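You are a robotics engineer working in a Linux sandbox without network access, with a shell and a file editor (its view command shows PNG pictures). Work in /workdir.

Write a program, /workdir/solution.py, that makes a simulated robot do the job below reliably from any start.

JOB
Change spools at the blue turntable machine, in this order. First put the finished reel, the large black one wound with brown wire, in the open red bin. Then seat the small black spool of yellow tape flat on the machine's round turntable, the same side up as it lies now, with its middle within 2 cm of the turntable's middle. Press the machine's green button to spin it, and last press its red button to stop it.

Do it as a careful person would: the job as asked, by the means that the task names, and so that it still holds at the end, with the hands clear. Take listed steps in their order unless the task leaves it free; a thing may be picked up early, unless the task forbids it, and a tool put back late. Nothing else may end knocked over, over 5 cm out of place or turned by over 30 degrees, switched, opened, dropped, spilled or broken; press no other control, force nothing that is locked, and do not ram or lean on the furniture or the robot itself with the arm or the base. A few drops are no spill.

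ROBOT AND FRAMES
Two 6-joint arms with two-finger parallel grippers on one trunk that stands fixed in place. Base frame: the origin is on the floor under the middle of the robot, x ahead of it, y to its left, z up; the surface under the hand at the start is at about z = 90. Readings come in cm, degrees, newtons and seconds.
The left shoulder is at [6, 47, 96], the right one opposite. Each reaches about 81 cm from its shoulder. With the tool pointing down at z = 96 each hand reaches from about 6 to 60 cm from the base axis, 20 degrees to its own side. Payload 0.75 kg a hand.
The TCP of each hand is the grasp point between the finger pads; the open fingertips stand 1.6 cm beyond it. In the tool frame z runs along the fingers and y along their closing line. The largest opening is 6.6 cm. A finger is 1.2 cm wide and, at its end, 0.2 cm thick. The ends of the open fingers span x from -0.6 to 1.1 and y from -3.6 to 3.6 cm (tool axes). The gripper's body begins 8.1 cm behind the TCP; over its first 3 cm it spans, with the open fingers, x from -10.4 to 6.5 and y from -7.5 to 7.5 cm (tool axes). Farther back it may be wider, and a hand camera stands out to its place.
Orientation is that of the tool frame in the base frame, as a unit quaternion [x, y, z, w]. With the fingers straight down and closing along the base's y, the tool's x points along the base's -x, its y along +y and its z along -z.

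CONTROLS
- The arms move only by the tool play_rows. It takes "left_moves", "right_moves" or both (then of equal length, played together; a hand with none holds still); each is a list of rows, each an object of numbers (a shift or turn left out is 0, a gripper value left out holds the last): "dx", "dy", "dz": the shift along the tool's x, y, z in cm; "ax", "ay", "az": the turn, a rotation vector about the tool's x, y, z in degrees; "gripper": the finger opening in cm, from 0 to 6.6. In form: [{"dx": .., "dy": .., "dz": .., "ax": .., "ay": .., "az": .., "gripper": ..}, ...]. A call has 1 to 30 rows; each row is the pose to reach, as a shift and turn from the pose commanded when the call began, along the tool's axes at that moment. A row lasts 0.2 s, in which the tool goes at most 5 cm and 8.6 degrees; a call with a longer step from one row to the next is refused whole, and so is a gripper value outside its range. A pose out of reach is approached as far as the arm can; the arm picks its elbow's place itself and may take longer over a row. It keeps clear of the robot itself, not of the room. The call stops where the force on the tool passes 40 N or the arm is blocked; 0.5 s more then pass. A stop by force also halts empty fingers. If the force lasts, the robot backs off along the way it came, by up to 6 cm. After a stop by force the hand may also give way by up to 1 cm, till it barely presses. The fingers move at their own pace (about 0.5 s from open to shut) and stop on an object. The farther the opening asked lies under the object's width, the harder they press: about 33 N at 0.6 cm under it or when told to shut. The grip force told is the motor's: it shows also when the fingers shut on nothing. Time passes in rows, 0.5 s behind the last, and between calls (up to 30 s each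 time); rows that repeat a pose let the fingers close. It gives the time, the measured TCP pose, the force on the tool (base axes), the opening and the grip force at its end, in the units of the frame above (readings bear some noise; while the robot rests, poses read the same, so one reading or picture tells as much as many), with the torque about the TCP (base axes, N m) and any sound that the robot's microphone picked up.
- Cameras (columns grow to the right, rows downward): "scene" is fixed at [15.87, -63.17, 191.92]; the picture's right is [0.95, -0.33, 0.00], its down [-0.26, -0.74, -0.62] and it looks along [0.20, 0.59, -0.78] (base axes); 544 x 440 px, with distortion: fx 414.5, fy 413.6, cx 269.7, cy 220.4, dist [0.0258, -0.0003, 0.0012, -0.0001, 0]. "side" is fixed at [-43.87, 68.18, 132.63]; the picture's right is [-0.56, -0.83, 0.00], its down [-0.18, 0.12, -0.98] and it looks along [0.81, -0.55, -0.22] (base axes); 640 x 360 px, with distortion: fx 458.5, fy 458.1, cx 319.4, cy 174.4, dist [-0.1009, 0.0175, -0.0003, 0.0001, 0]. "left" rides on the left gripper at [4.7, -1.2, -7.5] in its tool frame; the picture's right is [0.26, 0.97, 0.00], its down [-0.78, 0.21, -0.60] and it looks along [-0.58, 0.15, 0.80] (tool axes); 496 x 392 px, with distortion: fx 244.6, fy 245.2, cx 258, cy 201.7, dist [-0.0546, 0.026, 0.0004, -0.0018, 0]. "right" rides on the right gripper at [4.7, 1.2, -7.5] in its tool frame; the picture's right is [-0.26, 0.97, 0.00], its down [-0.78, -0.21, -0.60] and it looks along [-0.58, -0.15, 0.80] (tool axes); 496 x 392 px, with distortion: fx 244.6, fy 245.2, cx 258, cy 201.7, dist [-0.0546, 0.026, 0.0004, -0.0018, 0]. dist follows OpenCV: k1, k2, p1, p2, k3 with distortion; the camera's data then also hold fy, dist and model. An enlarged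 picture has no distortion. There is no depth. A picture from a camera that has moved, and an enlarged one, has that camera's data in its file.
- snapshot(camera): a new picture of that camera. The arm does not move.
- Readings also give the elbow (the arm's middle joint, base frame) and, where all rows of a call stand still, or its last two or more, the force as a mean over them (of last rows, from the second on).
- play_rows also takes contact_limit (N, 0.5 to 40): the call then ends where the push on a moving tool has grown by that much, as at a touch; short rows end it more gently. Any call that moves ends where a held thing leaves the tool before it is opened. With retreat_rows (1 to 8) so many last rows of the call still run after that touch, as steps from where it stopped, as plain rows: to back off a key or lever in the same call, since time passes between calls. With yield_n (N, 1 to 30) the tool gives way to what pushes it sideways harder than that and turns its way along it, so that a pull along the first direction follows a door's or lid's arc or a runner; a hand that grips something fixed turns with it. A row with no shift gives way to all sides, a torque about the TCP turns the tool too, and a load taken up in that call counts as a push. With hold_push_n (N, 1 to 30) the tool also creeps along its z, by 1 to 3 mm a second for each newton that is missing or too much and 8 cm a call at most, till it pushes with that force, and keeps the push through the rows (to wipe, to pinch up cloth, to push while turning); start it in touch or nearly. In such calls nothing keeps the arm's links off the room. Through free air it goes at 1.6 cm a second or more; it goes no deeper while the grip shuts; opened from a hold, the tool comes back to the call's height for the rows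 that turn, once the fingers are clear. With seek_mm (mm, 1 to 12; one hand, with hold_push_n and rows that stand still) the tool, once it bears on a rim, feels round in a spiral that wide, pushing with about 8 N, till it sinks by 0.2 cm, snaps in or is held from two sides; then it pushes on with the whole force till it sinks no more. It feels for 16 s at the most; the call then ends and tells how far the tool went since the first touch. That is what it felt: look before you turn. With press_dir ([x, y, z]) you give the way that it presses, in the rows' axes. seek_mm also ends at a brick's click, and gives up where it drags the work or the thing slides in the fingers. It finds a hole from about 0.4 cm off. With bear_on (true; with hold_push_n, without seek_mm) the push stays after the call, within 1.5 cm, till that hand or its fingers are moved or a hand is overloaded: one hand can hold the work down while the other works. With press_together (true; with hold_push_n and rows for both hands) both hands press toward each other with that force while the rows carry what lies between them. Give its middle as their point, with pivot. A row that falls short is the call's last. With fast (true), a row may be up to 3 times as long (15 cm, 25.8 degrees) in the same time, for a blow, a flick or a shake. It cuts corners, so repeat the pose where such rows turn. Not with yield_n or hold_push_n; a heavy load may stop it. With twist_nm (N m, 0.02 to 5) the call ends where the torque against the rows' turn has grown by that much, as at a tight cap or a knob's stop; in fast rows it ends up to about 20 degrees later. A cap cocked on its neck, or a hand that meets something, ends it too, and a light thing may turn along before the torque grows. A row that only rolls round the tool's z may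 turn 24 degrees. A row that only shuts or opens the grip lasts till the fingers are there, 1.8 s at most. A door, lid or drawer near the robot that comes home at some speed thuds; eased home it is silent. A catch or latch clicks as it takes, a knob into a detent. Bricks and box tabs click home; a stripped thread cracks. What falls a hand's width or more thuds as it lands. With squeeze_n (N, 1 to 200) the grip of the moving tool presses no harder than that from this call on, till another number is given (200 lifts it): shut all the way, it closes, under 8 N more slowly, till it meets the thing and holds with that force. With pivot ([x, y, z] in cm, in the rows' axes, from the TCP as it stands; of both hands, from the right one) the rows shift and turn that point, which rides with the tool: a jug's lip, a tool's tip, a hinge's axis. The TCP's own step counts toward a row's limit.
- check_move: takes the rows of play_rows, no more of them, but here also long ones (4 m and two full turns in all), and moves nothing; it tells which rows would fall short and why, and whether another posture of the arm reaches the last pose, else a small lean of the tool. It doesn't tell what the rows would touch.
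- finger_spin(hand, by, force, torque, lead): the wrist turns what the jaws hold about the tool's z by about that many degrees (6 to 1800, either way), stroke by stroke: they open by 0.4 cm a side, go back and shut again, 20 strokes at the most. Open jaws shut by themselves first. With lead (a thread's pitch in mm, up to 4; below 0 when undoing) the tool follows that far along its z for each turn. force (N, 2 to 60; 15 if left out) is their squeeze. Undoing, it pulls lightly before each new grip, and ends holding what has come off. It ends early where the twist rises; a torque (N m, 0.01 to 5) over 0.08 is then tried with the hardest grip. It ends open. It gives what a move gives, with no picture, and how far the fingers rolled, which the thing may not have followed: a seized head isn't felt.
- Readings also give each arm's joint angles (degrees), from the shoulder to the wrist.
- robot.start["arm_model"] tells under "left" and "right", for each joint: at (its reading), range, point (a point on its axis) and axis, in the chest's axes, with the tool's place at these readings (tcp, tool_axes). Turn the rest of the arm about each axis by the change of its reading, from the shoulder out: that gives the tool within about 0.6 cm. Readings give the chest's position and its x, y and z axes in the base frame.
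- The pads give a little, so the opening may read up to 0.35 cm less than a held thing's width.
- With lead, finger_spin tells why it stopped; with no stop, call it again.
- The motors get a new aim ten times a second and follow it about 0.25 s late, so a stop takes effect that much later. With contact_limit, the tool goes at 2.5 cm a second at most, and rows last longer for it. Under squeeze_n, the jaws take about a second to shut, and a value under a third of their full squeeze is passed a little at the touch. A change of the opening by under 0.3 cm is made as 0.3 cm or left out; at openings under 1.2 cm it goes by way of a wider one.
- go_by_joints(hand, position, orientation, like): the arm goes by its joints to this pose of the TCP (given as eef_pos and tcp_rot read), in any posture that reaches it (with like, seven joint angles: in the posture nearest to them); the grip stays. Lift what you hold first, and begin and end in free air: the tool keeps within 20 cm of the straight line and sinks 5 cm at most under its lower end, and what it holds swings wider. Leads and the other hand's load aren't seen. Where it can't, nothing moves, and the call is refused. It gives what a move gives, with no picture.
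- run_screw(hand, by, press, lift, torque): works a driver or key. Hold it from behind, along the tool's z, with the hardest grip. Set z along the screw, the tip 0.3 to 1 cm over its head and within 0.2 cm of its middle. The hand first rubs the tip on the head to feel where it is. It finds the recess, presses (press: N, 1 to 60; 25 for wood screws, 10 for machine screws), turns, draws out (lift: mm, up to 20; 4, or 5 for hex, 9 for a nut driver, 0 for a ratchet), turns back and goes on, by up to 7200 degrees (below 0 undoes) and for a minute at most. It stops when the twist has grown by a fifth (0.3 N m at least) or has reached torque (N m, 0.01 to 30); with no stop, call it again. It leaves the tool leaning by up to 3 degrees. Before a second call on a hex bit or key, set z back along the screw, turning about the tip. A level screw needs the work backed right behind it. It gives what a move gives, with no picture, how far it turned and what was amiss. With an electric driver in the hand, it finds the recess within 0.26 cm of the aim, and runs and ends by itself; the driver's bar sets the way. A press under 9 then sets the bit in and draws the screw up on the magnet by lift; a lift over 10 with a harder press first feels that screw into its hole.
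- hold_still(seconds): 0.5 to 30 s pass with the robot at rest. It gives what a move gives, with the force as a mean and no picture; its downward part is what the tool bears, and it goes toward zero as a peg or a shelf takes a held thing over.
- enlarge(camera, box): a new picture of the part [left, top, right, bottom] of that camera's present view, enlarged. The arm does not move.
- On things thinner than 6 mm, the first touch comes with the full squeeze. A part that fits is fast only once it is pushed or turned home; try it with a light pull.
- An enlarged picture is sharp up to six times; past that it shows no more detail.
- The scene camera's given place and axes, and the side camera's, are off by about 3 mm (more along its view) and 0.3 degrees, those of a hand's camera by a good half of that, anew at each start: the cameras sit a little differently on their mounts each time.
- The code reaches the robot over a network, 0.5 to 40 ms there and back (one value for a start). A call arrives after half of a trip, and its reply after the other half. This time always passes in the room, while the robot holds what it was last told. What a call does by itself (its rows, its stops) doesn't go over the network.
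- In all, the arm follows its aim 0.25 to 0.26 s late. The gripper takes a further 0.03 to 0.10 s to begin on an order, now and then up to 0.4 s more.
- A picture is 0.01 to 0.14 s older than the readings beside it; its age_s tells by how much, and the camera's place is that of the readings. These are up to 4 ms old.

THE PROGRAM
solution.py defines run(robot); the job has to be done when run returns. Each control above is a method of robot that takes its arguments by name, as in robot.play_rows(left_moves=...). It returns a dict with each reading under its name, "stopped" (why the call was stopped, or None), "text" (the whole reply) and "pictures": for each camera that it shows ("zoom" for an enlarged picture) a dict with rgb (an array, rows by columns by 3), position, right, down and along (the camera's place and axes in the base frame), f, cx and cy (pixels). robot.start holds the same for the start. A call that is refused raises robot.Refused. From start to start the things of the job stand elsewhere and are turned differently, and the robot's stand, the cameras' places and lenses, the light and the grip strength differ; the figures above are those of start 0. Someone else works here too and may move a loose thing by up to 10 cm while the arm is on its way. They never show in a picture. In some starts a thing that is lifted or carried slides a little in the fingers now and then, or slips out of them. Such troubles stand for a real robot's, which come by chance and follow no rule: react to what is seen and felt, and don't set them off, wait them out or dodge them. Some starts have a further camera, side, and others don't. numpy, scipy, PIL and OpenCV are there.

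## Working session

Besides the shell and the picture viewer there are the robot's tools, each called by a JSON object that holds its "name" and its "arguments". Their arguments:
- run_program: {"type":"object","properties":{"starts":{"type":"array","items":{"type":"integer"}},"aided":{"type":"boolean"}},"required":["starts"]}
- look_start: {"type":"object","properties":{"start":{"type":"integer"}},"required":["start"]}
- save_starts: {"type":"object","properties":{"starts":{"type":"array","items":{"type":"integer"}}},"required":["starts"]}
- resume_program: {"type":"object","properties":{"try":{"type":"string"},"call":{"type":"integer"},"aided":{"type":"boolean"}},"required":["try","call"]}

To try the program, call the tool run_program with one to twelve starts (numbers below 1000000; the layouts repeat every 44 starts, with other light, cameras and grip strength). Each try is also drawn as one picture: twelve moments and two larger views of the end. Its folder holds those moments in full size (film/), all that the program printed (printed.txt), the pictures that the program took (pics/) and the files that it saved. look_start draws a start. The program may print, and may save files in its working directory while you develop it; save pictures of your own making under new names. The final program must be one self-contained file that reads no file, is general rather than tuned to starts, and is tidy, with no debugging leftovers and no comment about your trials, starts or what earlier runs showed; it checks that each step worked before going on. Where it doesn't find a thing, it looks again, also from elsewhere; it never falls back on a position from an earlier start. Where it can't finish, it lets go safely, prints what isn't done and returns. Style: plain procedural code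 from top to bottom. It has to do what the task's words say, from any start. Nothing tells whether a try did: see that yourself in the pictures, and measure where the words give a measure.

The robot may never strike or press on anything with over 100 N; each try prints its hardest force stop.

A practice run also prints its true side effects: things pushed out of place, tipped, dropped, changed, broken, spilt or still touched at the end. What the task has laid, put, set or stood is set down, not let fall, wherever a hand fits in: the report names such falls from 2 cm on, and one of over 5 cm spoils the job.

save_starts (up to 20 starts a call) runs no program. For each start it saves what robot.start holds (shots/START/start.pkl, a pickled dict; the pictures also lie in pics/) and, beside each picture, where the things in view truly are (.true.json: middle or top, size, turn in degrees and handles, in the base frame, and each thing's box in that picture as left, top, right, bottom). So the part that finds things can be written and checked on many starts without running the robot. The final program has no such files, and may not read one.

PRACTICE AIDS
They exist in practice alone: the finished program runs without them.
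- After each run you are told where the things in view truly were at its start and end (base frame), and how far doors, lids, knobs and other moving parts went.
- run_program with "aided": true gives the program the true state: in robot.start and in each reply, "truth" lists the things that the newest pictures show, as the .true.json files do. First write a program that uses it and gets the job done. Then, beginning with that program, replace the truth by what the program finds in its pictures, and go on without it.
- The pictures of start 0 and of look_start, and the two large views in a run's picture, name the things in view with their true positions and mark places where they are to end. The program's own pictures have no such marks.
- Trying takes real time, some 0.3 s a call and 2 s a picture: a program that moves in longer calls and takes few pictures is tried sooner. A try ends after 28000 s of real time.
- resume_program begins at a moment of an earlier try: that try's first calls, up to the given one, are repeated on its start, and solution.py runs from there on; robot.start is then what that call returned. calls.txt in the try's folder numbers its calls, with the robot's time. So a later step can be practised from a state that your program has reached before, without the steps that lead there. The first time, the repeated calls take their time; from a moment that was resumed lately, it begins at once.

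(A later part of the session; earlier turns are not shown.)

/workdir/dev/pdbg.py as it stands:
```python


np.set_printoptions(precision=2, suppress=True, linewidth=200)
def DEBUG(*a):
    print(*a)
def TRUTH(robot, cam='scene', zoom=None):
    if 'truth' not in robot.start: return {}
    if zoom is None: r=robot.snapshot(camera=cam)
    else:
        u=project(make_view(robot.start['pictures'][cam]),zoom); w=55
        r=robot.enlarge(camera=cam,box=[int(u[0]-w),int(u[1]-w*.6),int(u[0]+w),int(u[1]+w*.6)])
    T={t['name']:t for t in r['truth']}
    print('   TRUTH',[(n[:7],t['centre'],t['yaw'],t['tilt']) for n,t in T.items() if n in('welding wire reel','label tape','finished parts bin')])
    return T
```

{"name": "run_program", "arguments": {"starts": [0], "aided": true}}

```text
start 0: the program ran to its end; ended at 111 s after 120 calls; force stops 0; side effects: none; picture: runs/007_start0/film.png
truly, at the start (base frame, cm): welding wire reel middle [38.9, -23.1, 93.0], turned -127.0 degrees; finished parts bin middle [55.1, -42.0, 93.7], turned -110.0 degrees; label tape middle [37.6, -4.4, 91.4], turned -126.0 degrees; wheel balancer table top top [60.0, 35.0, 101.7], turned -90.0 degrees; wheel balancer start button middle [31.2, 21.4, 95.0], slid to -0.0 (shut 0.0, open 0.4); wheel balancer stop button middle [31.2, 16.6, 95.0], slid to -0.0 (shut 0.0, open 0.4); wheel balancer table middle [60.0, 35.0, 101.1], turned to 0.0 degrees (shut 0.0, open 360.0); aero bench drawer middle [43.3, -30.0, 77.3], slid to 0.0 (shut 0.0, open 35.1)
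truly, at the end (base frame, cm): welding wire reel middle [40.1, -22.3, 93.0], turned -133.0 degrees; finished parts bin middle [55.1, -42.0, 93.7], turned -110.0 degrees; label tape middle [37.6, -4.4, 91.4], turned -126.0 degrees; wheel balancer table top top [60.0, 35.0, 101.7], turned -90.0 degrees; wheel balancer start button middle [31.2, 21.4, 95.0], slid to -0.0 (shut 0.0, open 0.4); wheel balancer stop button middle [31.2, 16.6, 95.0], slid to -0.0 (shut 0.0, open 0.4); aero bench drawer middle [43.3, -30.0, 77.3], slid to 0.0 (shut 0.0, open 35.1); cordless inflator middle [75.0, -24.2, 100.0], turned -90.0 degrees; wheel balancer table middle [60.0, 35.0, 101.1], turned to 0.0 degrees (shut 0.0, open 360.0)
truly, parts that move: wheel balancer start button slides from 0 (shut) to 4 (open) mm: -0 at the start, -0 to -0 on the way, -0 at the end; wheel balancer stop button slides from 0 (shut) to 4 (open) mm: -0 at the start, -0 to -0 on the way, -0 at the end; wheel balancer table turns from 0 (shut) to 360 (open) degrees: 0 at the start, 0 to 0 on the way, 0 at the end; aero bench drawer slides from 0 (shut) to 351 (open) mm: 0 at the start, 0 to 0 on the way, 0 at the end
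5 (right hand): the held thing left the tool; the comma
  move right [ 41.62 -21.22  97.22] err [-0.14  0.05  0.28] [ 0.3 -0.1 -0.1] [-2.4, -2.2, 2.0] 43.9 
  grip 6.2 6.16 0.1 None
  move right [ 40.7  -21.76 103.03] err [-0.07  0.04  0.62] [ 0.6 -0.9  0.1] [0.4, -0.5, -9.0] 46.0 
   TRUTH [('welding', [40.0, -22.2, 93.0], -134.0, 0), ('finishe', [55.1, -42.0, 93.7], -110.0, 0), ('label t', [37.6, -4.4, 91.4], -126.0, 0)]
===== inside 20 0
  move right [ 38.45 -23.33 102.26] err [ 0.01 -0.02  0.36] [ 0.7 -0.3 -0.2] [12.8, 10.5, 4.4] 41.7 
  seen [ 39.82 -21.94  90.41] lean [-2.64  0.96  0.02] 0.98
  move right [ 39.21 -22.39  99.48] err [-0.24  0.05  0.31] [ 0.5 -0.2 -0. ] [2.3, -0.2, 6.2] 41.0 
  move right [ 39.21 -22.39  99.48] err [0.07 0.09 0.16] [ 0.4 -0.3 -0.1] [-11.5, -7.3, -6.0] 41.0 
  seen [ 39.84 -21.93  90.39] lean [-2.55  0.87  0.02] 0.97
  move right [ 39.29 -22.34  99.27] err [ 0.12 -0.    0.05] [-0.1 -0.  -0. ] [-11.6, -7.5, -4.0] 41.0 
  move right [ 39.29 -22.34  99.27] err [ 0.02 -0.02  0.06] [0.1 0.  0. ] [13.8, 11.1, 2.7] 41.0 
  move right [ 39.95 -21.86  97.02] err [ 0.06 -0.    0.19] [ 0.1 -0.2  0.1] [0.4, 2.2, 6.4] 40.6 
  seen [ 39.83 -21.93  90.35] lean [-2.56  0.78  0.02] 1.0
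   TRUTH [('welding', [40.0, -22.2, 93.0], -134.0, 0), ('finishe', [55.1, -42.0, 93.7], -110.0, 0), ('label t', [37.6, -4.4, 91.4], -126.0, 0)]
  grip 3 1.21 0.1 None
   TRUTH [('welding', [40.1, -22.2, 93.0], -132.0, 0), ('finishe', [55.1, -42.0, 93.7], -110.0, 0), ('label t', [37.6, -4.4, 91.4], -126.0, 0)]
  move right [ 40.05 -21.84  99.74] err [ 0.01 -0.07 -0.21] [-0.4  0.1  0.1] [-0.4, 1.0, -12.1] 42.0 
   TRUTH [('welding', [40.1, -22.3, 95.2], -132.0, 1), ('finishe', [55.1, -42.0, 93.7], -110.0, 0), ('label t', [37.6, -4.4, 91.4], -126.0, 0)]
  move right [ 40.05 -16.84  99.74] err [ 0.1  -0.22 -0.16] [-0.3  0.3  0. ] [-12.4, -11.5, -7.9] 44.8 
  move right [ 40.05 -21.84  99.74] err [ 0.01  0.02 -0.11] [-0.2  0.1 -0.1] [12.8, 11.2, 1.6] 42.0 
1.23
   TRUTH [('welding', [40.1, -22.2, 95.3], -133.0, 1), ('finishe', [55.1, -42.0, 93.7], -110.0, 0), ('label t', [37.6, -4.4, 91.4], -126.0, 0)]
  move right [ 40.05 -21.84  97.24] err [ 0.   -0.13  0.04] [ 0.   0.2 -0.1] [2.2, 1.1, 6.7] 40.7 
  grip 0 0.0 26.0 None
  move right [ 38.67 -23.01 101.92] err [0.   0.07 0.28] [ 0.4 -0.4 -0. ] [1.5, -1.2, -8.8] 41.8 
   TRUTH [('welding', [40.1, -22.3, 93.0], -133.0, 0), ('finishe', [55.1, -42.0, 93.7], -110.0, 0), ('label t', [37.6, -4.4, 91.4], -126.0, 0)]
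```

```bash
cd /workdir; R=$(ls -d runs/* | tail -1); sed -e "s/, ('finishe.*//" $R/printed.txt | cut -c1-150
```

```text
mount right [ 0.05 -0.01 -0.03] 0.952
   TRUTH [('welding', [38.9, -23.1, 93.0], -127.0, 0)
===== wall 0 0
  move right [ 40.8 -25.3 102.2] err [-0.07 -0.02  0.13] [ 0.  -0.5  0.4] [-12.7, -9.1, -5.2] 48.7 
  seen [ 38.8  -22.52  90.11] lean [-1.5   0.04  0.  ] 0.98
  move right [ 40.7  -24.73  98.91] err [-0.06 -0.08 -0.17] [-0.6  0.2  0.2] [3.1, 0.9, 6.6] 47.2 
  seen [ 38.68 -22.68  90.02] lean [-2.8   0.91  0.01] 1.0
  move right [ 40.59 -24.88  98.62] err [-0.04 -0.06 -0.14] [-0.2  0.1 -0.2] [15.6, 10.7, 2.8] 46.9 
  move right [ 40.59 -24.88  96.22] err [-0.02 -0.1   0.14] [-0.   0.1 -0.1] [2.2, 2.3, 6.1] 45.8 
  seen [ 38.68 -22.69  90.05] lean [-2.91  1.02  0.01] 0.97
   TRUTH [('welding', [38.9, -23.1, 93.0], -127.0, 0)
  grip 0 3.81 32.3 None
   TRUTH [('welding', [38.8, -23.1, 93.0], -126.0, 0)
  move right [ 40.57 -25.01  98.75] err [-0.04 -0.02 -0.29] [-0.   0.3  0.1] [-0.3, -0.4, -10.8] 46.9 
   TRUTH [('welding', [38.8, -23.2, 95.2], -126.0, 0)
  move right [ 40.57 -20.01  98.75] err [-0.04 -0.18 -0.02] [-0.5 -0.5 -0.2] [-13.8, -11.1, -7.5] 49.4 
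  move right [ 40.57 -25.01  98.75] err [ 0.01 -0.05 -0.11] [-0.2 -0.   0.2] [15.4, 10.9, 0.8] 46.9 
3.81
   TRUTH [('welding', [38.8, -23.2, 95.3], -126.0, 0)
  move right [ 40.57 -25.01  96.25] err [ 0.03 -0.15  0.  ] [-0.1  0.2 -0.1] [4.1, 2.9, 12.2] 45.7 
  grip 5.6 5.61 0.1 None
  move right [ 40.57 -25.12 101.22] err [0.03 0.17 0.41] [ 0.6 -0.4  0. ] [-0.7, -0.4, -8.8] 48.0 
   TRUTH [('welding', [38.8, -23.3, 93.0], -126.0, 0)
===== wall 20 0
  move right [ 38.99 -26.74 102.06] err [-0.08 -0.03  0.26] [ 0.2 -0.  -0.2] [12.2, 9.0, 4.5] 40.4 
  seen [ 38.65 -23.01  90.4 ] lean [-2.58  1.44  0.03] 1.0
  move right [ 39.79 -25.77  99.26] err [ 0.08 -0.05 -0.11] [ 0.  -0.3  0. ] [2.4, -0.5, 6.4] 39.7 
  seen [ 38.71 -22.99  90.35] lean [-2.45  1.3   0.02] 1.0
  move right [ 39.9  -25.71  99.03] err [0.04 0.06 0.09] [-0.1 -0.1 -0. ] [-10.0, -7.9, -5.6] 39.7 
  move right [ 40.57 -25.23  96.77] err [-0.09 -0.07 -0.08] [ 0.1  0.1 -0.3] [1.2, 0.3, 7.9] 39.2 
  seen [ 38.79 -23.01  90.26] lean [-2.7   1.66  0.03] 0.96
   TRUTH [('welding', [38.8, -23.3, 93.0], -126.0, 0)
  grip 0 3.85 32.6 None
   TRUTH [('welding', [38.9, -23.1, 93.0], -128.0, 0)
  move right [ 40.49 -25.3   99.17] err [-0.11  0.1  -0.21] [-0.3  0.6  0. ] [1.8, -0.4, -11.9] 40.4 
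   TRUTH [('welding', [38.8, -23.1, 95.3], -128.0, 0)
  move right [ 40.49 -20.3   99.17] err [ 0.03 -0.18 -0.2 ] [-0.5 -0.  -0.1] [-10.0, -9.2, -6.3] 42.8 
  move right [ 40.49 -25.3   99.17] err [ 0.    0.17 -0.16] [-0.4  0.4  0.1] [14.3, 8.8, 0.5] 40.4 
3.85
   TRUTH [('welding', [38.9, -23.1, 95.3], -128.0, 0)
  move right [ 40.49 -25.3   96.67] err [ 0.14 -0.13  0.  ] [ 0.2  0.3 -0. ] [2.3, 3.0, 13.7] 39.1 
  grip 5.6 5.54 0.0 None
  move right [ 39.3  -26.5  101.29] err [ 0.03 -0.01  0.56] [ 0.4 -0.5 -0.3] [0.5, 1.8, -10.0] 40.3 
   TRUTH [('welding', [39.0, -23.3, 93.0], -128.0, 0)
===== wall 35 0
  move right [ 37.88 -27.67 101.53] err [-0.13 -0.19  0.22] [-0.  -0.6 -0.2] [11.6, 7.2, 3.5] 33.9 
  seen [ 38.94 -23.18  90.61] lean [-2.16  1.37  0.03] 0.98
  move right [ 39.4  -26.42  99.35] err [-0.19 -0.01  0.11] [ 0.  -0.2  0.3] [-10.0, -7.3, -1.6] 34.1 
  move right [ 39.4  -26.42  99.35] err [ 0.03 -0.03  0.07] [ 0.3 -0.1  0.1] [-10.3, -5.1, -1.5] 34.1 
  seen [ 38.95 -23.22  90.58] lean [-2.    1.35  0.03] 0.97
  move right [ 39.51 -26.38  99.16] err [ 0.02 -0.03 -0.02] [ 0.3  0.1 -0. ] [-9.2, -7.3, -3.1] 34.1 
  move right [ 40.63 -25.58  97.19] err [ 0.08 -0.16 -0.01] [-0.2 -0.1 -0.7] [-8.5, -6.1, 0.1] 34.1 
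  seen [ 39.02 -23.19  90.5 ] lean [-2.17  1.54  0.03] 0.98
   TRUTH [('welding', [39.0, -23.3, 93.0], -128.0, 0)
  grip 0 3.92 33.0 None
   TRUTH [('welding', [39.3, -23.1, 93.0], -130.0, 0)
  move right [ 40.77 -25.62  99.76] err [ 0.09 -0.09 -0.33] [-0.2  0.1  0.1] [0.8, 2.9, -13.3] 35.6 
   TRUTH [('welding', [39.4, -23.2, 95.2], -130.0, 0)
  move right [ 40.77 -20.62  99.76] err [ 0.05 -0.14 -0.3 ] [-0.4  0.1 -0.1] [-10.4, -9.1, -6.3] 38.0 
  move right [ 40.77 -25.62  99.76] err [-0.18 -0.04 -0.19] [-0.3  0.2  0.3] [13.4, 9.0, -3.5] 35.6 
3.92
   TRUTH [('welding', [39.1, -23.2, 95.3], -130.0, 0)
  move right [ 40.77 -25.62  97.26] err [-0.06 -0.09  0.  ] [0.1 0.4 0.1] [1.2, 1.8, 7.4] 34.3 
  grip 5.6 5.61 0.1 None
  move right [ 38.43 -27.36 101.37] err [ 0.19 -0.02  0.41] [ 0.3 -0.4 -0.5] [0.1, 1.6, -10.2] 34.3 
   TRUTH [('welding', [39.2, -23.1, 93.0], -130.0, 0)
===== inside 0 0
  move right [ 39.41 -22.95 102.4 ] err [-0.09  0.11 -0.09] [ 0.3 -0.2  0.5] [-12.8, -10.4, -7.3] 48.9 
  seen [ 38.94 -22.66  90.11] lean [-2.49  0.38  0.01] 0.97
  move right [ 39.15 -22.51  99.11] err [-0.1   0.25  0.06] [ 0.4  0.2 -0.3] [2.8, 1.4, 6.4] 47.2 
  move right [ 39.15 -22.51  99.11] err [ 0.    0.12 -0.04] [ 0.2  0.  -0.5] [2.2, 2.3, 5.4] 47.2 
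  seen [ 38.89 -22.69  90.07] lean [-2.65  0.58  0.01] 0.97
  move right [ 39.1  -22.54  98.87] err [ 0.03  0.01 -0.1 ] [-0.1  0.3  0.5] [13.9, 10.4, 4.2] 47.1 
  move right [ 39.1  -22.54  96.47] err [ 0.03 -0.01 -0.31] [-0.  -0.   0.3] [2.3, 1.5, 6.3] 46.0 
  seen [ 38.9  -22.68  90.05] lean [-2.69  0.72  0.01] 0.99
   TRUTH [('welding', [39.2, -23.1, 93.0], -130.0, 0)
  grip 3 0.26 0.1 None
   TRUTH [('welding', [39.2, -23.1, 93.0], -130.0, 0)
  move right [ 39.13 -22.54  98.65] err [ 0.12 -0.03 -0.27] [-0.1  0.   0.3] [0.5, 0.9, -12.2] 47.0 
   TRUTH [('welding', [39.3, -23.1, 95.2], -130.0, 0)
  move right [ 39.13 -17.54  98.65] err [-0.11 -0.02 -0.25] [-0.4  0.3  0.1] [-13.0, -13.1, -8.0] 49.8 
  move right [ 39.13 -22.54  98.65] err [-0.16  0.07 -0.29] [-0.3  0.2  0.4] [15.6, 11.6, 1.0] 47.0 
0.33
   TRUTH [('welding', [39.1, -23.1, 95.1], -131.0, 1)
  move right [ 39.13 -22.54  96.15] err [ 0.07 -0.04  0.09] [0.1 0.4 0.1] [4.6, 4.0, 11.1] 45.8 
  grip 0 0.0 25.7 None
  move right [ 39.21 -22.61 101.  ] err [0.08 0.04 0.35] [0.3 0.  0. ] [-0.2, -1.1, -8.8] 48.2 
   TRUTH [('welding', [39.3, -23.1, 93.0], -132.0, 0)
===== wall 15 90
  move right [ 40.58 -22.61 102.77] err [0.03 0.02 0.16] [ 0.3 -0.3 -0. ] [15.3, 8.9, 3.9] 45.4 
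  seen [ 39.08 -22.72  90.32] lean [-2.66  0.34  0.01] 1.0
  move right [ 41.08 -21.72  99.8 ] err [ 0.05 -0.09  0.06] [-0.2 -0.  -0.2] [2.0, 1.0, 7.0] 44.5 
  seen [ 39.1  -22.67  90.25] lean [-2.58  0.47  0.01] 1.0
  move right [ 41.13 -21.64  99.54] err [ 0.04  0.   -0.05] [ 0.2  0.  -0. ] [1.7, 1.2, 6.6] 44.5 
  move right [ 41.64 -21.28  97.22] err [0.   0.01 0.06] [ 0.2  0.  -0.1] [2.2, 1.8, 7.0] 43.9 
  seen [ 39.07 -22.73  90.29] lean [-2.93  0.6   0.01] 1.0
   TRUTH [('welding', [39.3, -23.1, 93.0], -132.0, 0)
  grip 0 3.87 32.6 None
   TRUTH [('welding', [39.5, -22.9, 93.0], -132.0, 0)
  move right [ 41.62 -21.22  99.72] err [ 0.04 -0.08 -0.23] [-0.3  0.1 -0.1] [0.0, 0.6, -11.9] 45.1 
   TRUTH [('welding', [39.7, -22.9, 95.0], -132.0, 3)
  move right [ 41.62 -16.22  99.72] err [-0.15  0.09 -0.17] [-0.2  0.3 -0.2] [-13.0, -12.3, -7.6] 47.8 
  move right [ 41.62 -21.22  99.72] err [-0.1   0.19 -0.18] [-0.1  0.4 -0. ] [15.6, 11.4, 0.3] 45.1 
3.83
   TRUTH [('welding', [39.5, -22.6, 95.0], -132.0, 3)
  move right [ 41.62 -21.22  97.22] err [ 0.05 -0.16  0.31] [ 0.4 -0.1  0.1] [-0.2, -0.4, -1.0] 43.9 stopped in row 5 (right hand): the held thing lef
  move right [ 41.62 -21.22  97.22] err [-0.14  0.05  0.28] [ 0.3 -0.1 -0.1] [-2.4, -2.2, 2.0] 43.9 
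  grip 6.2 6.16 0.1 None
  move right [ 40.7  -21.76 103.03] err [-0.07  0.04  0.62] [ 0.6 -0.9  0.1] [0.4, -0.5, -9.0] 46.0 
   TRUTH [('welding', [40.0, -22.2, 93.0], -134.0, 0)
===== inside 20 0
  move right [ 38.45 -23.33 102.26] err [ 0.01 -0.02  0.36] [ 0.7 -0.3 -0.2] [12.8, 10.5, 4.4] 41.7 
  seen [ 39.82 -21.94  90.41] lean [-2.64  0.96  0.02] 0.98
  move right [ 39.21 -22.39  99.48] err [-0.24  0.05  0.31] [ 0.5 -0.2 -0. ] [2.3, -0.2, 6.2] 41.0 
  move right [ 39.21 -22.39  99.48] err [0.07 0.09 0.16] [ 0.4 -0.3 -0.1] [-11.5, -7.3, -6.0] 41.0 
  seen [ 39.84 -21.93  90.39] lean [-2.55  0.87  0.02] 0.97
  move right [ 39.29 -22.34  99.27] err [ 0.12 -0.    0.05] [-0.1 -0.  -0. ] [-11.6, -7.5, -4.0] 41.0 
  move right [ 39.29 -22.34  99.27] err [ 0.02 -0.02  0.06] [0.1 0.  0. ] [13.8, 11.1, 2.7] 41.0 
  move right [ 39.95 -21.86  97.02] err [ 0.06 -0.    0.19] [ 0.1 -0.2  0.1] [0.4, 2.2, 6.4] 40.6 
  seen [ 39.83 -21.93  90.35] lean [-2.56  0.78  0.02] 1.0
   TRUTH [('welding', [40.0, -22.2, 93.0], -134.0, 0)
  grip 3 1.21 0.1 None
   TRUTH [('welding', [40.1, -22.2, 93.0], -132.0, 0)
  move right [ 40.05 -21.84  99.74] err [ 0.01 -0.07 -0.21] [-0.4  0.1  0.1] [-0.4, 1.0, -12.1] 42.0 
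   TRUTH [('welding', [40.1, -22.3, 95.2], -132.0, 1)
  move right [ 40.05 -16.84  99.74] err [ 0.1  -0.22 -0.16] [-0.3  0.3  0. ] [-12.4, -11.5, -7.9] 44.8 
  move right [ 40.05 -21.84  99.74] err [ 0.01  0.02 -0.11] [-0.2  0.1 -0.1] [12.8, 11.2, 1.6] 42.0 
1.23
   TRUTH [('welding', [40.1, -22.2, 95.3], -133.0, 1)
  move right [ 40.05 -21.84  97.24] err [ 0.   -0.13  0.04] [ 0.   0.2 -0.1] [2.2, 1.1, 6.7] 40.7 
  grip 0 0.0 26.0 None
  move right [ 38.67 -23.01 101.92] err [0.   0.07 0.28] [ 0.4 -0.4 -0. ] [1.5, -1.2, -8.8] 41.8 
   TRUTH [('welding', [40.1, -22.3, 93.0], -133.0, 0)
```

```bash
cd /workdir; ls; ls dev; cat dev/build.sh; cat dev/p1_see.py
```

```text
__pycache__
dev
pics
runs
shots
solution.py
start0
v
build.sh
dbg.py
e1.py
e2.py
e3.py
e4.py
lib0.py
m1.py
m2.py
m3.py
mont.py
mp.py
ov.py
p1_see.py
p2_move.py
pdbg.py
stats.py
summ.py
t_finger.py
t_spool.py
#!/bin/bash
cd /workdir; cat dev/p1_see.py dev/p2_move.py dev/pdbg.py "$@" > solution.py; python3 -m py_compile solution.py
import cv2
import numpy as np
from scipy.ndimage import map_coordinates
from scipy.spatial.transform import Rotation

# ---------------------------------------------------------------- shapes (cm)
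# A shape is a list of convex parts, each with the kind of its surface.
MARKED, PLAIN, HIDDEN = 1, 2, 3
UP = np.array([0.0, 0.0, 1.0])
LEVEL = Rotation.identity()


def disc(radius, low, high, corners=36):
    turn = np.linspace(0, 2 * np.pi, corners, endpoint=False)
    return np.array([[radius * np.cos(a), radius * np.sin(a), z] for z in (low, high) for a in turn])


def block(xs, ys, zs):
    return np.array([[x, y, z] for x in xs for y in ys for z in zs], float)


def spool(name, radius, height, wound, hole, colour):
    parts = [(disc(radius, 0, 0.25), MARKED), (disc(wound, 0.25, height - 0.25), PLAIN),
             (disc(radius, height - 0.25, height), MARKED)]
    return dict(name=name, radius=radius, height=height, wound=wound, hole=hole, colour=colour, parts=parts)


REEL = spool("reel", 4.96, 6.0, 4.42, 1.32, "brown")
TAPE = spool("tape spool", 3.16, 2.8, 2.83, 0.85, "yellow")

# The bin's x runs from its low front to its back.
BIN_SIDE = [(-8.5, 0), (-8.5, 3.4), (-5.1, 7.5), (8.5, 7.5), (8.5, 0)]
BIN_PARTS = [(np.array([[x, side * y, z] for x, z in BIN_SIDE for y in (5.0, 5.25)]), MARKED) for side in (1, -1)]
BIN_PARTS += [(block(xs, (-5.25, 5.25), zs), MARKED)
              for xs, zs in (((-8.5, 8.5), (0, 0.25)), ((8.25, 8.5), (0, 7.5)), ((-8.5, -8.25), (0, 3.4)))]

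# One finger in the tool frame, y counted from its gripping edge: sections from the tip upward.
FINGER = [(1.6, (-0.15, 0.84), (0.0, 0.2)), (-2.0, (-1.4, 1.56), (0.32, 1.75)),
          (-4.3, (-2.2, 2.8), (0.5, 2.7)), (-5.3, (-2.2, 2.8), (0.4, 2.8)), (-6.6, (-1.8, 1.7), (0.5, 2.8))]


def finger_parts(opening, sections=FINGER):
    rings = [block(xs, ys, [z]) + [0, opening / 2, 0] for z, xs, ys in sections]
    return [(np.vstack(pair) * [1, side, 1], MARKED) for side in (1, -1) for pair in zip(rings, rings[1:])]


# ---------------------------------------------------------------- pictures
def make_view(picture):
    """A picture as an undistorted pinhole view."""
    rgb = np.ascontiguousarray(picture["rgb"])
    f, cx, cy = picture["f"], picture["cx"], picture["cy"]
    if picture.get("dist") is not None:
        given = np.array([[f, 0, cx], [0, picture.get("fy", f), cy], [0, 0, 1]])
        wanted = np.array([[f, 0, cx], [0, f, cy], [0, 0, 1]])
        maps = cv2.initUndistortRectifyMap(given, np.array(picture["dist"], float), None, wanted,
                                           rgb.shape[1::-1], cv2.CV_32FC1)
        rgb = cv2.remap(rgb, *maps, cv2.INTER_CUBIC, borderMode=cv2.BORDER_REPLICATE)
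    axes = Rotation.from_matrix([picture["right"], picture["down"], picture["along"]]).as_matrix()
    return dict(rgb=cv2.GaussianBlur(rgb.astype(np.float32), (0, 0), 0.7), eye=np.array(picture["position"], float),
                axes=axes, f=f, centre=np.array([cx, cy]), hidden=np.zeros(rgb.shape[:2], np.uint8))


def project(view, points):
    local = (np.asarray(points, float) - view["eye"]) @ view["axes"].T
    return view["centre"] + view["f"] * local[..., :2] / np.maximum(local[..., 2:], 0.3)


def rays(view, pixels):
    flat = (np.asarray(pixels, float) - view["centre"]) / view["f"]
    along = np.concatenate([flat, np.ones_like(flat[..., :1])], -1) @ view["axes"]
    return along / np.linalg.norm(along, axis=-1, keepdims=True)


def on_plane(view, pixels, height):
    along = rays(view, pixels)
    return view["eye"] + along * (height - view["eye"][2]) / np.minimum(along[..., 2:], -1e-3)


def sample(image, pixels, order=1, outside=0):
    return map_coordinates(image, [pixels[..., 1], pixels[..., 0]], order=order, cval=outside)


def fill_hull(canvas, pixels, value):
    hull = cv2.convexHull(np.clip(pixels, -2e4, 2e4).astype(np.float32), returnPoints=False)[:, 0]
    cv2.fillConvexPoly(canvas, np.round(np.clip(pixels[hull], -2e4, 2e4) * 16).astype(np.int32), value, shift=4)
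    return hull


def ramp(value, low, high):
    return np.clip((value - low) / (high - low), 0, 1)


def colour(view, name):
    """How well each pixel has that colour, from 0 to 1."""
    if name not in view:
        r, g, b = np.moveaxis(view["rgb"], 2, 0)
        most, least = view["rgb"].max(2), view["rgb"].min(2)
        if name == "black":
            fit = ramp(most, 95, 70) * ramp(most - least - 0.15 * most, 18, 8)
        elif name == "red":
            fit = ramp((r - g) / (r + g + 10), 0.3, 0.45) * ramp((g - b) / (r + 10), 0.22, 0.14)
        elif name == "blue":
            fit = ramp((b - r) / (b + r + 10), 0.1, 0.2)
        elif name == "green":
            fit = ramp((g - np.maximum(r, b)) / (g + 10), 0.1, 0.2)
        elif name == "yellow":
            fit = ramp((g - b) / (r + 10), 0.36, 0.46) * ramp(g / (r + 1), 0.6, 0.68)
        else:
            fit = ramp((r - b) / (r + 10), 0.12, 0.22) * ramp(g / (r + 1), 0.86, 0.78) * ramp(g / (r + 1), 0.35, 0.45)
        view[name] = fit.astype(np.float32)
    return view[name]


# ---------------------------------------------------------------- fitting a shape's outline
def draw_shape(view, parts, pos, rot):
    """The kind of surface at each pixel, and the parts' outlines as closed chains of their corners."""
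    canvas = np.zeros_like(view["hidden"])
    chains = []
    eye = rot.inv().apply(view["eye"] - pos)
    for corners, kind in sorted(parts, key=lambda part: -np.linalg.norm(part[0].mean(0) - eye)):
        chains.append(corners[fill_hull(canvas, project(view, pos + rot.apply(corners)), kind)])
    canvas[view["hidden"] > 0] = HIDDEN
    return canvas, chains


def outline(view, parts, pos, rot):
    """Points of the shape on the visible border of its marked surfaces, with outward normals in the picture."""
    canvas, chains = draw_shape(view, parts, pos, rot)
    points, normals = [], []
    for chain in chains:
        pixels = project(view, pos + rot.apply(chain))
        steps = np.roll(pixels, -1, 0) - pixels
        lengths = np.linalg.norm(steps, axis=1) + 1e-9
        ends = np.cumsum(lengths)
        places = np.arange(0, ends[-1] - 1e-6, np.clip(ends[-1] / 100, 1.5, max(6, ends[-1] / 600)))
        side = np.searchsorted(ends, places, side="right")
        share = (1 - (ends[side] - places) / lengths[side])[:, None]
        points.append(chain[side] * (1 - share) + np.roll(chain, -1, 0)[side] * share)
        normals.append(steps[side][:, ::-1] * [1, -1] / lengths[side, None])
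    points, normals = np.vstack(points), np.vstack(normals)
    pixels = project(view, pos + rot.apply(points))
    behind, ahead = (sample(canvas, pixels + way * normals, 0, HIDDEN) for way in (-1.6, 1.6))
    keep = ((behind == MARKED) != (ahead == MARKED)) & (behind != HIDDEN) & (ahead != HIDDEN)
    return points[keep], (normals * np.where(behind == MARKED, 1, -1)[:, None])[keep]


def find_edges(view, name, pixels, normals, reach):
    """For each pixel, how far along its normal the colour ends, and whether such an edge is there."""
    steps = np.arange(-reach - 3, reach + 3.1, 0.5)
    lines = pixels[:, None] + steps[:, None] * normals[:, None]
    shade = np.stack([sample(view["rgb"][..., k], lines) for k in range(3)], -1)
    match = sample(colour(view, name), lines)
    seen = sample(view["hidden"], lines, 0, 1) == 0
    slope = np.linalg.norm(shade[:, 7:-5] - shade[:, 5:-7], axis=2)
    drop = np.maximum(match[:, :-12], match[:, 2:-10]) - np.minimum(match[:, 12:], match[:, 10:-2])
    score = np.minimum(slope, 12 + 0.3 * slope) * (drop > 0.4) * seen[:, :-12] * seen[:, 12:]
    score[:, 1:-1] *= (slope[:, 1:-1] >= slope[:, 2:]) & (slope[:, 1:-1] >= slope[:, :-2])
    best = 1 + np.argmax((score / (1 + (steps[6:-6] / reach) ** 2))[:, 1:-1], 1)
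    rows = np.arange(len(best))
    before, peak, after = (slope[rows, best + k] for k in (-1, 0, 1))
    fine = 0.25 * (after - before) / np.maximum(2 * peak - before - after, 1e-3)
    return steps[6:-6][best] + np.clip(fine, -0.5, 0.5), score[rows, best] > 4


def fit_shape(view, parts, name, pos, rot, shift_sd, turn_sd, reaches, pivot=(0, 0, 0)):
    """Moves a shape till its outline lies on the picture's edges.

    The spreads (cm, degrees; base axes) tell how far the guess may be off. Gives the pose and
    the share of the visible outline that found its edge.
    """
    spread = np.r_[np.broadcast_to(shift_sd, 3), np.radians(np.broadcast_to(turn_sd, 3))] + 1e-6
    hinge = pos + rot.apply(pivot)
    move = np.zeros(6)

    def posed(move):
        turn = Rotation.from_rotvec(move[3:])
        return hinge + move[:3] + turn.apply(pos - hinge), turn * rot

    def pixels_at(move, points):
        at, turned = posed(move)
        return project(view, at + turned.apply(points))

    support = 0.0
    for reach in reaches:
        points, normals = outline(view, parts, *posed(move))
        if len(points) < 15:
            return pos, rot, 0.0
        pixels = pixels_at(move, points)
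        offsets, found = find_edges(view, name, pixels, normals, reach)
        edges = pixels + offsets[:, None] * normals
        slopes = np.stack([((pixels_at(move + 1e-3 * unit, points) - pixels) * normals).sum(1) * 1e3
                           for unit in np.eye(6)], 1)
        for width in np.geomspace(reach, max(reach / 4, 1.0), 4):
            gaps = ((edges - pixels_at(move, points)) * normals).sum(1)
            weighted = slopes.T * found / (1 + (gaps / width) ** 2) ** 2 * min(1, 40 / len(gaps)) / (0.6 * width) ** 2
            move += np.linalg.solve(weighted @ slopes + np.diag(spread ** -2.0), weighted @ gaps - move / spread ** 2)
        gaps = ((edges - pixels_at(move, points)) * normals).sum(1)
        support = float(np.mean(found & (np.abs(gaps) < 1.5 + 0.01 * np.ptp(pixels, axis=0).max())))
    return (*posed(move), support)
```

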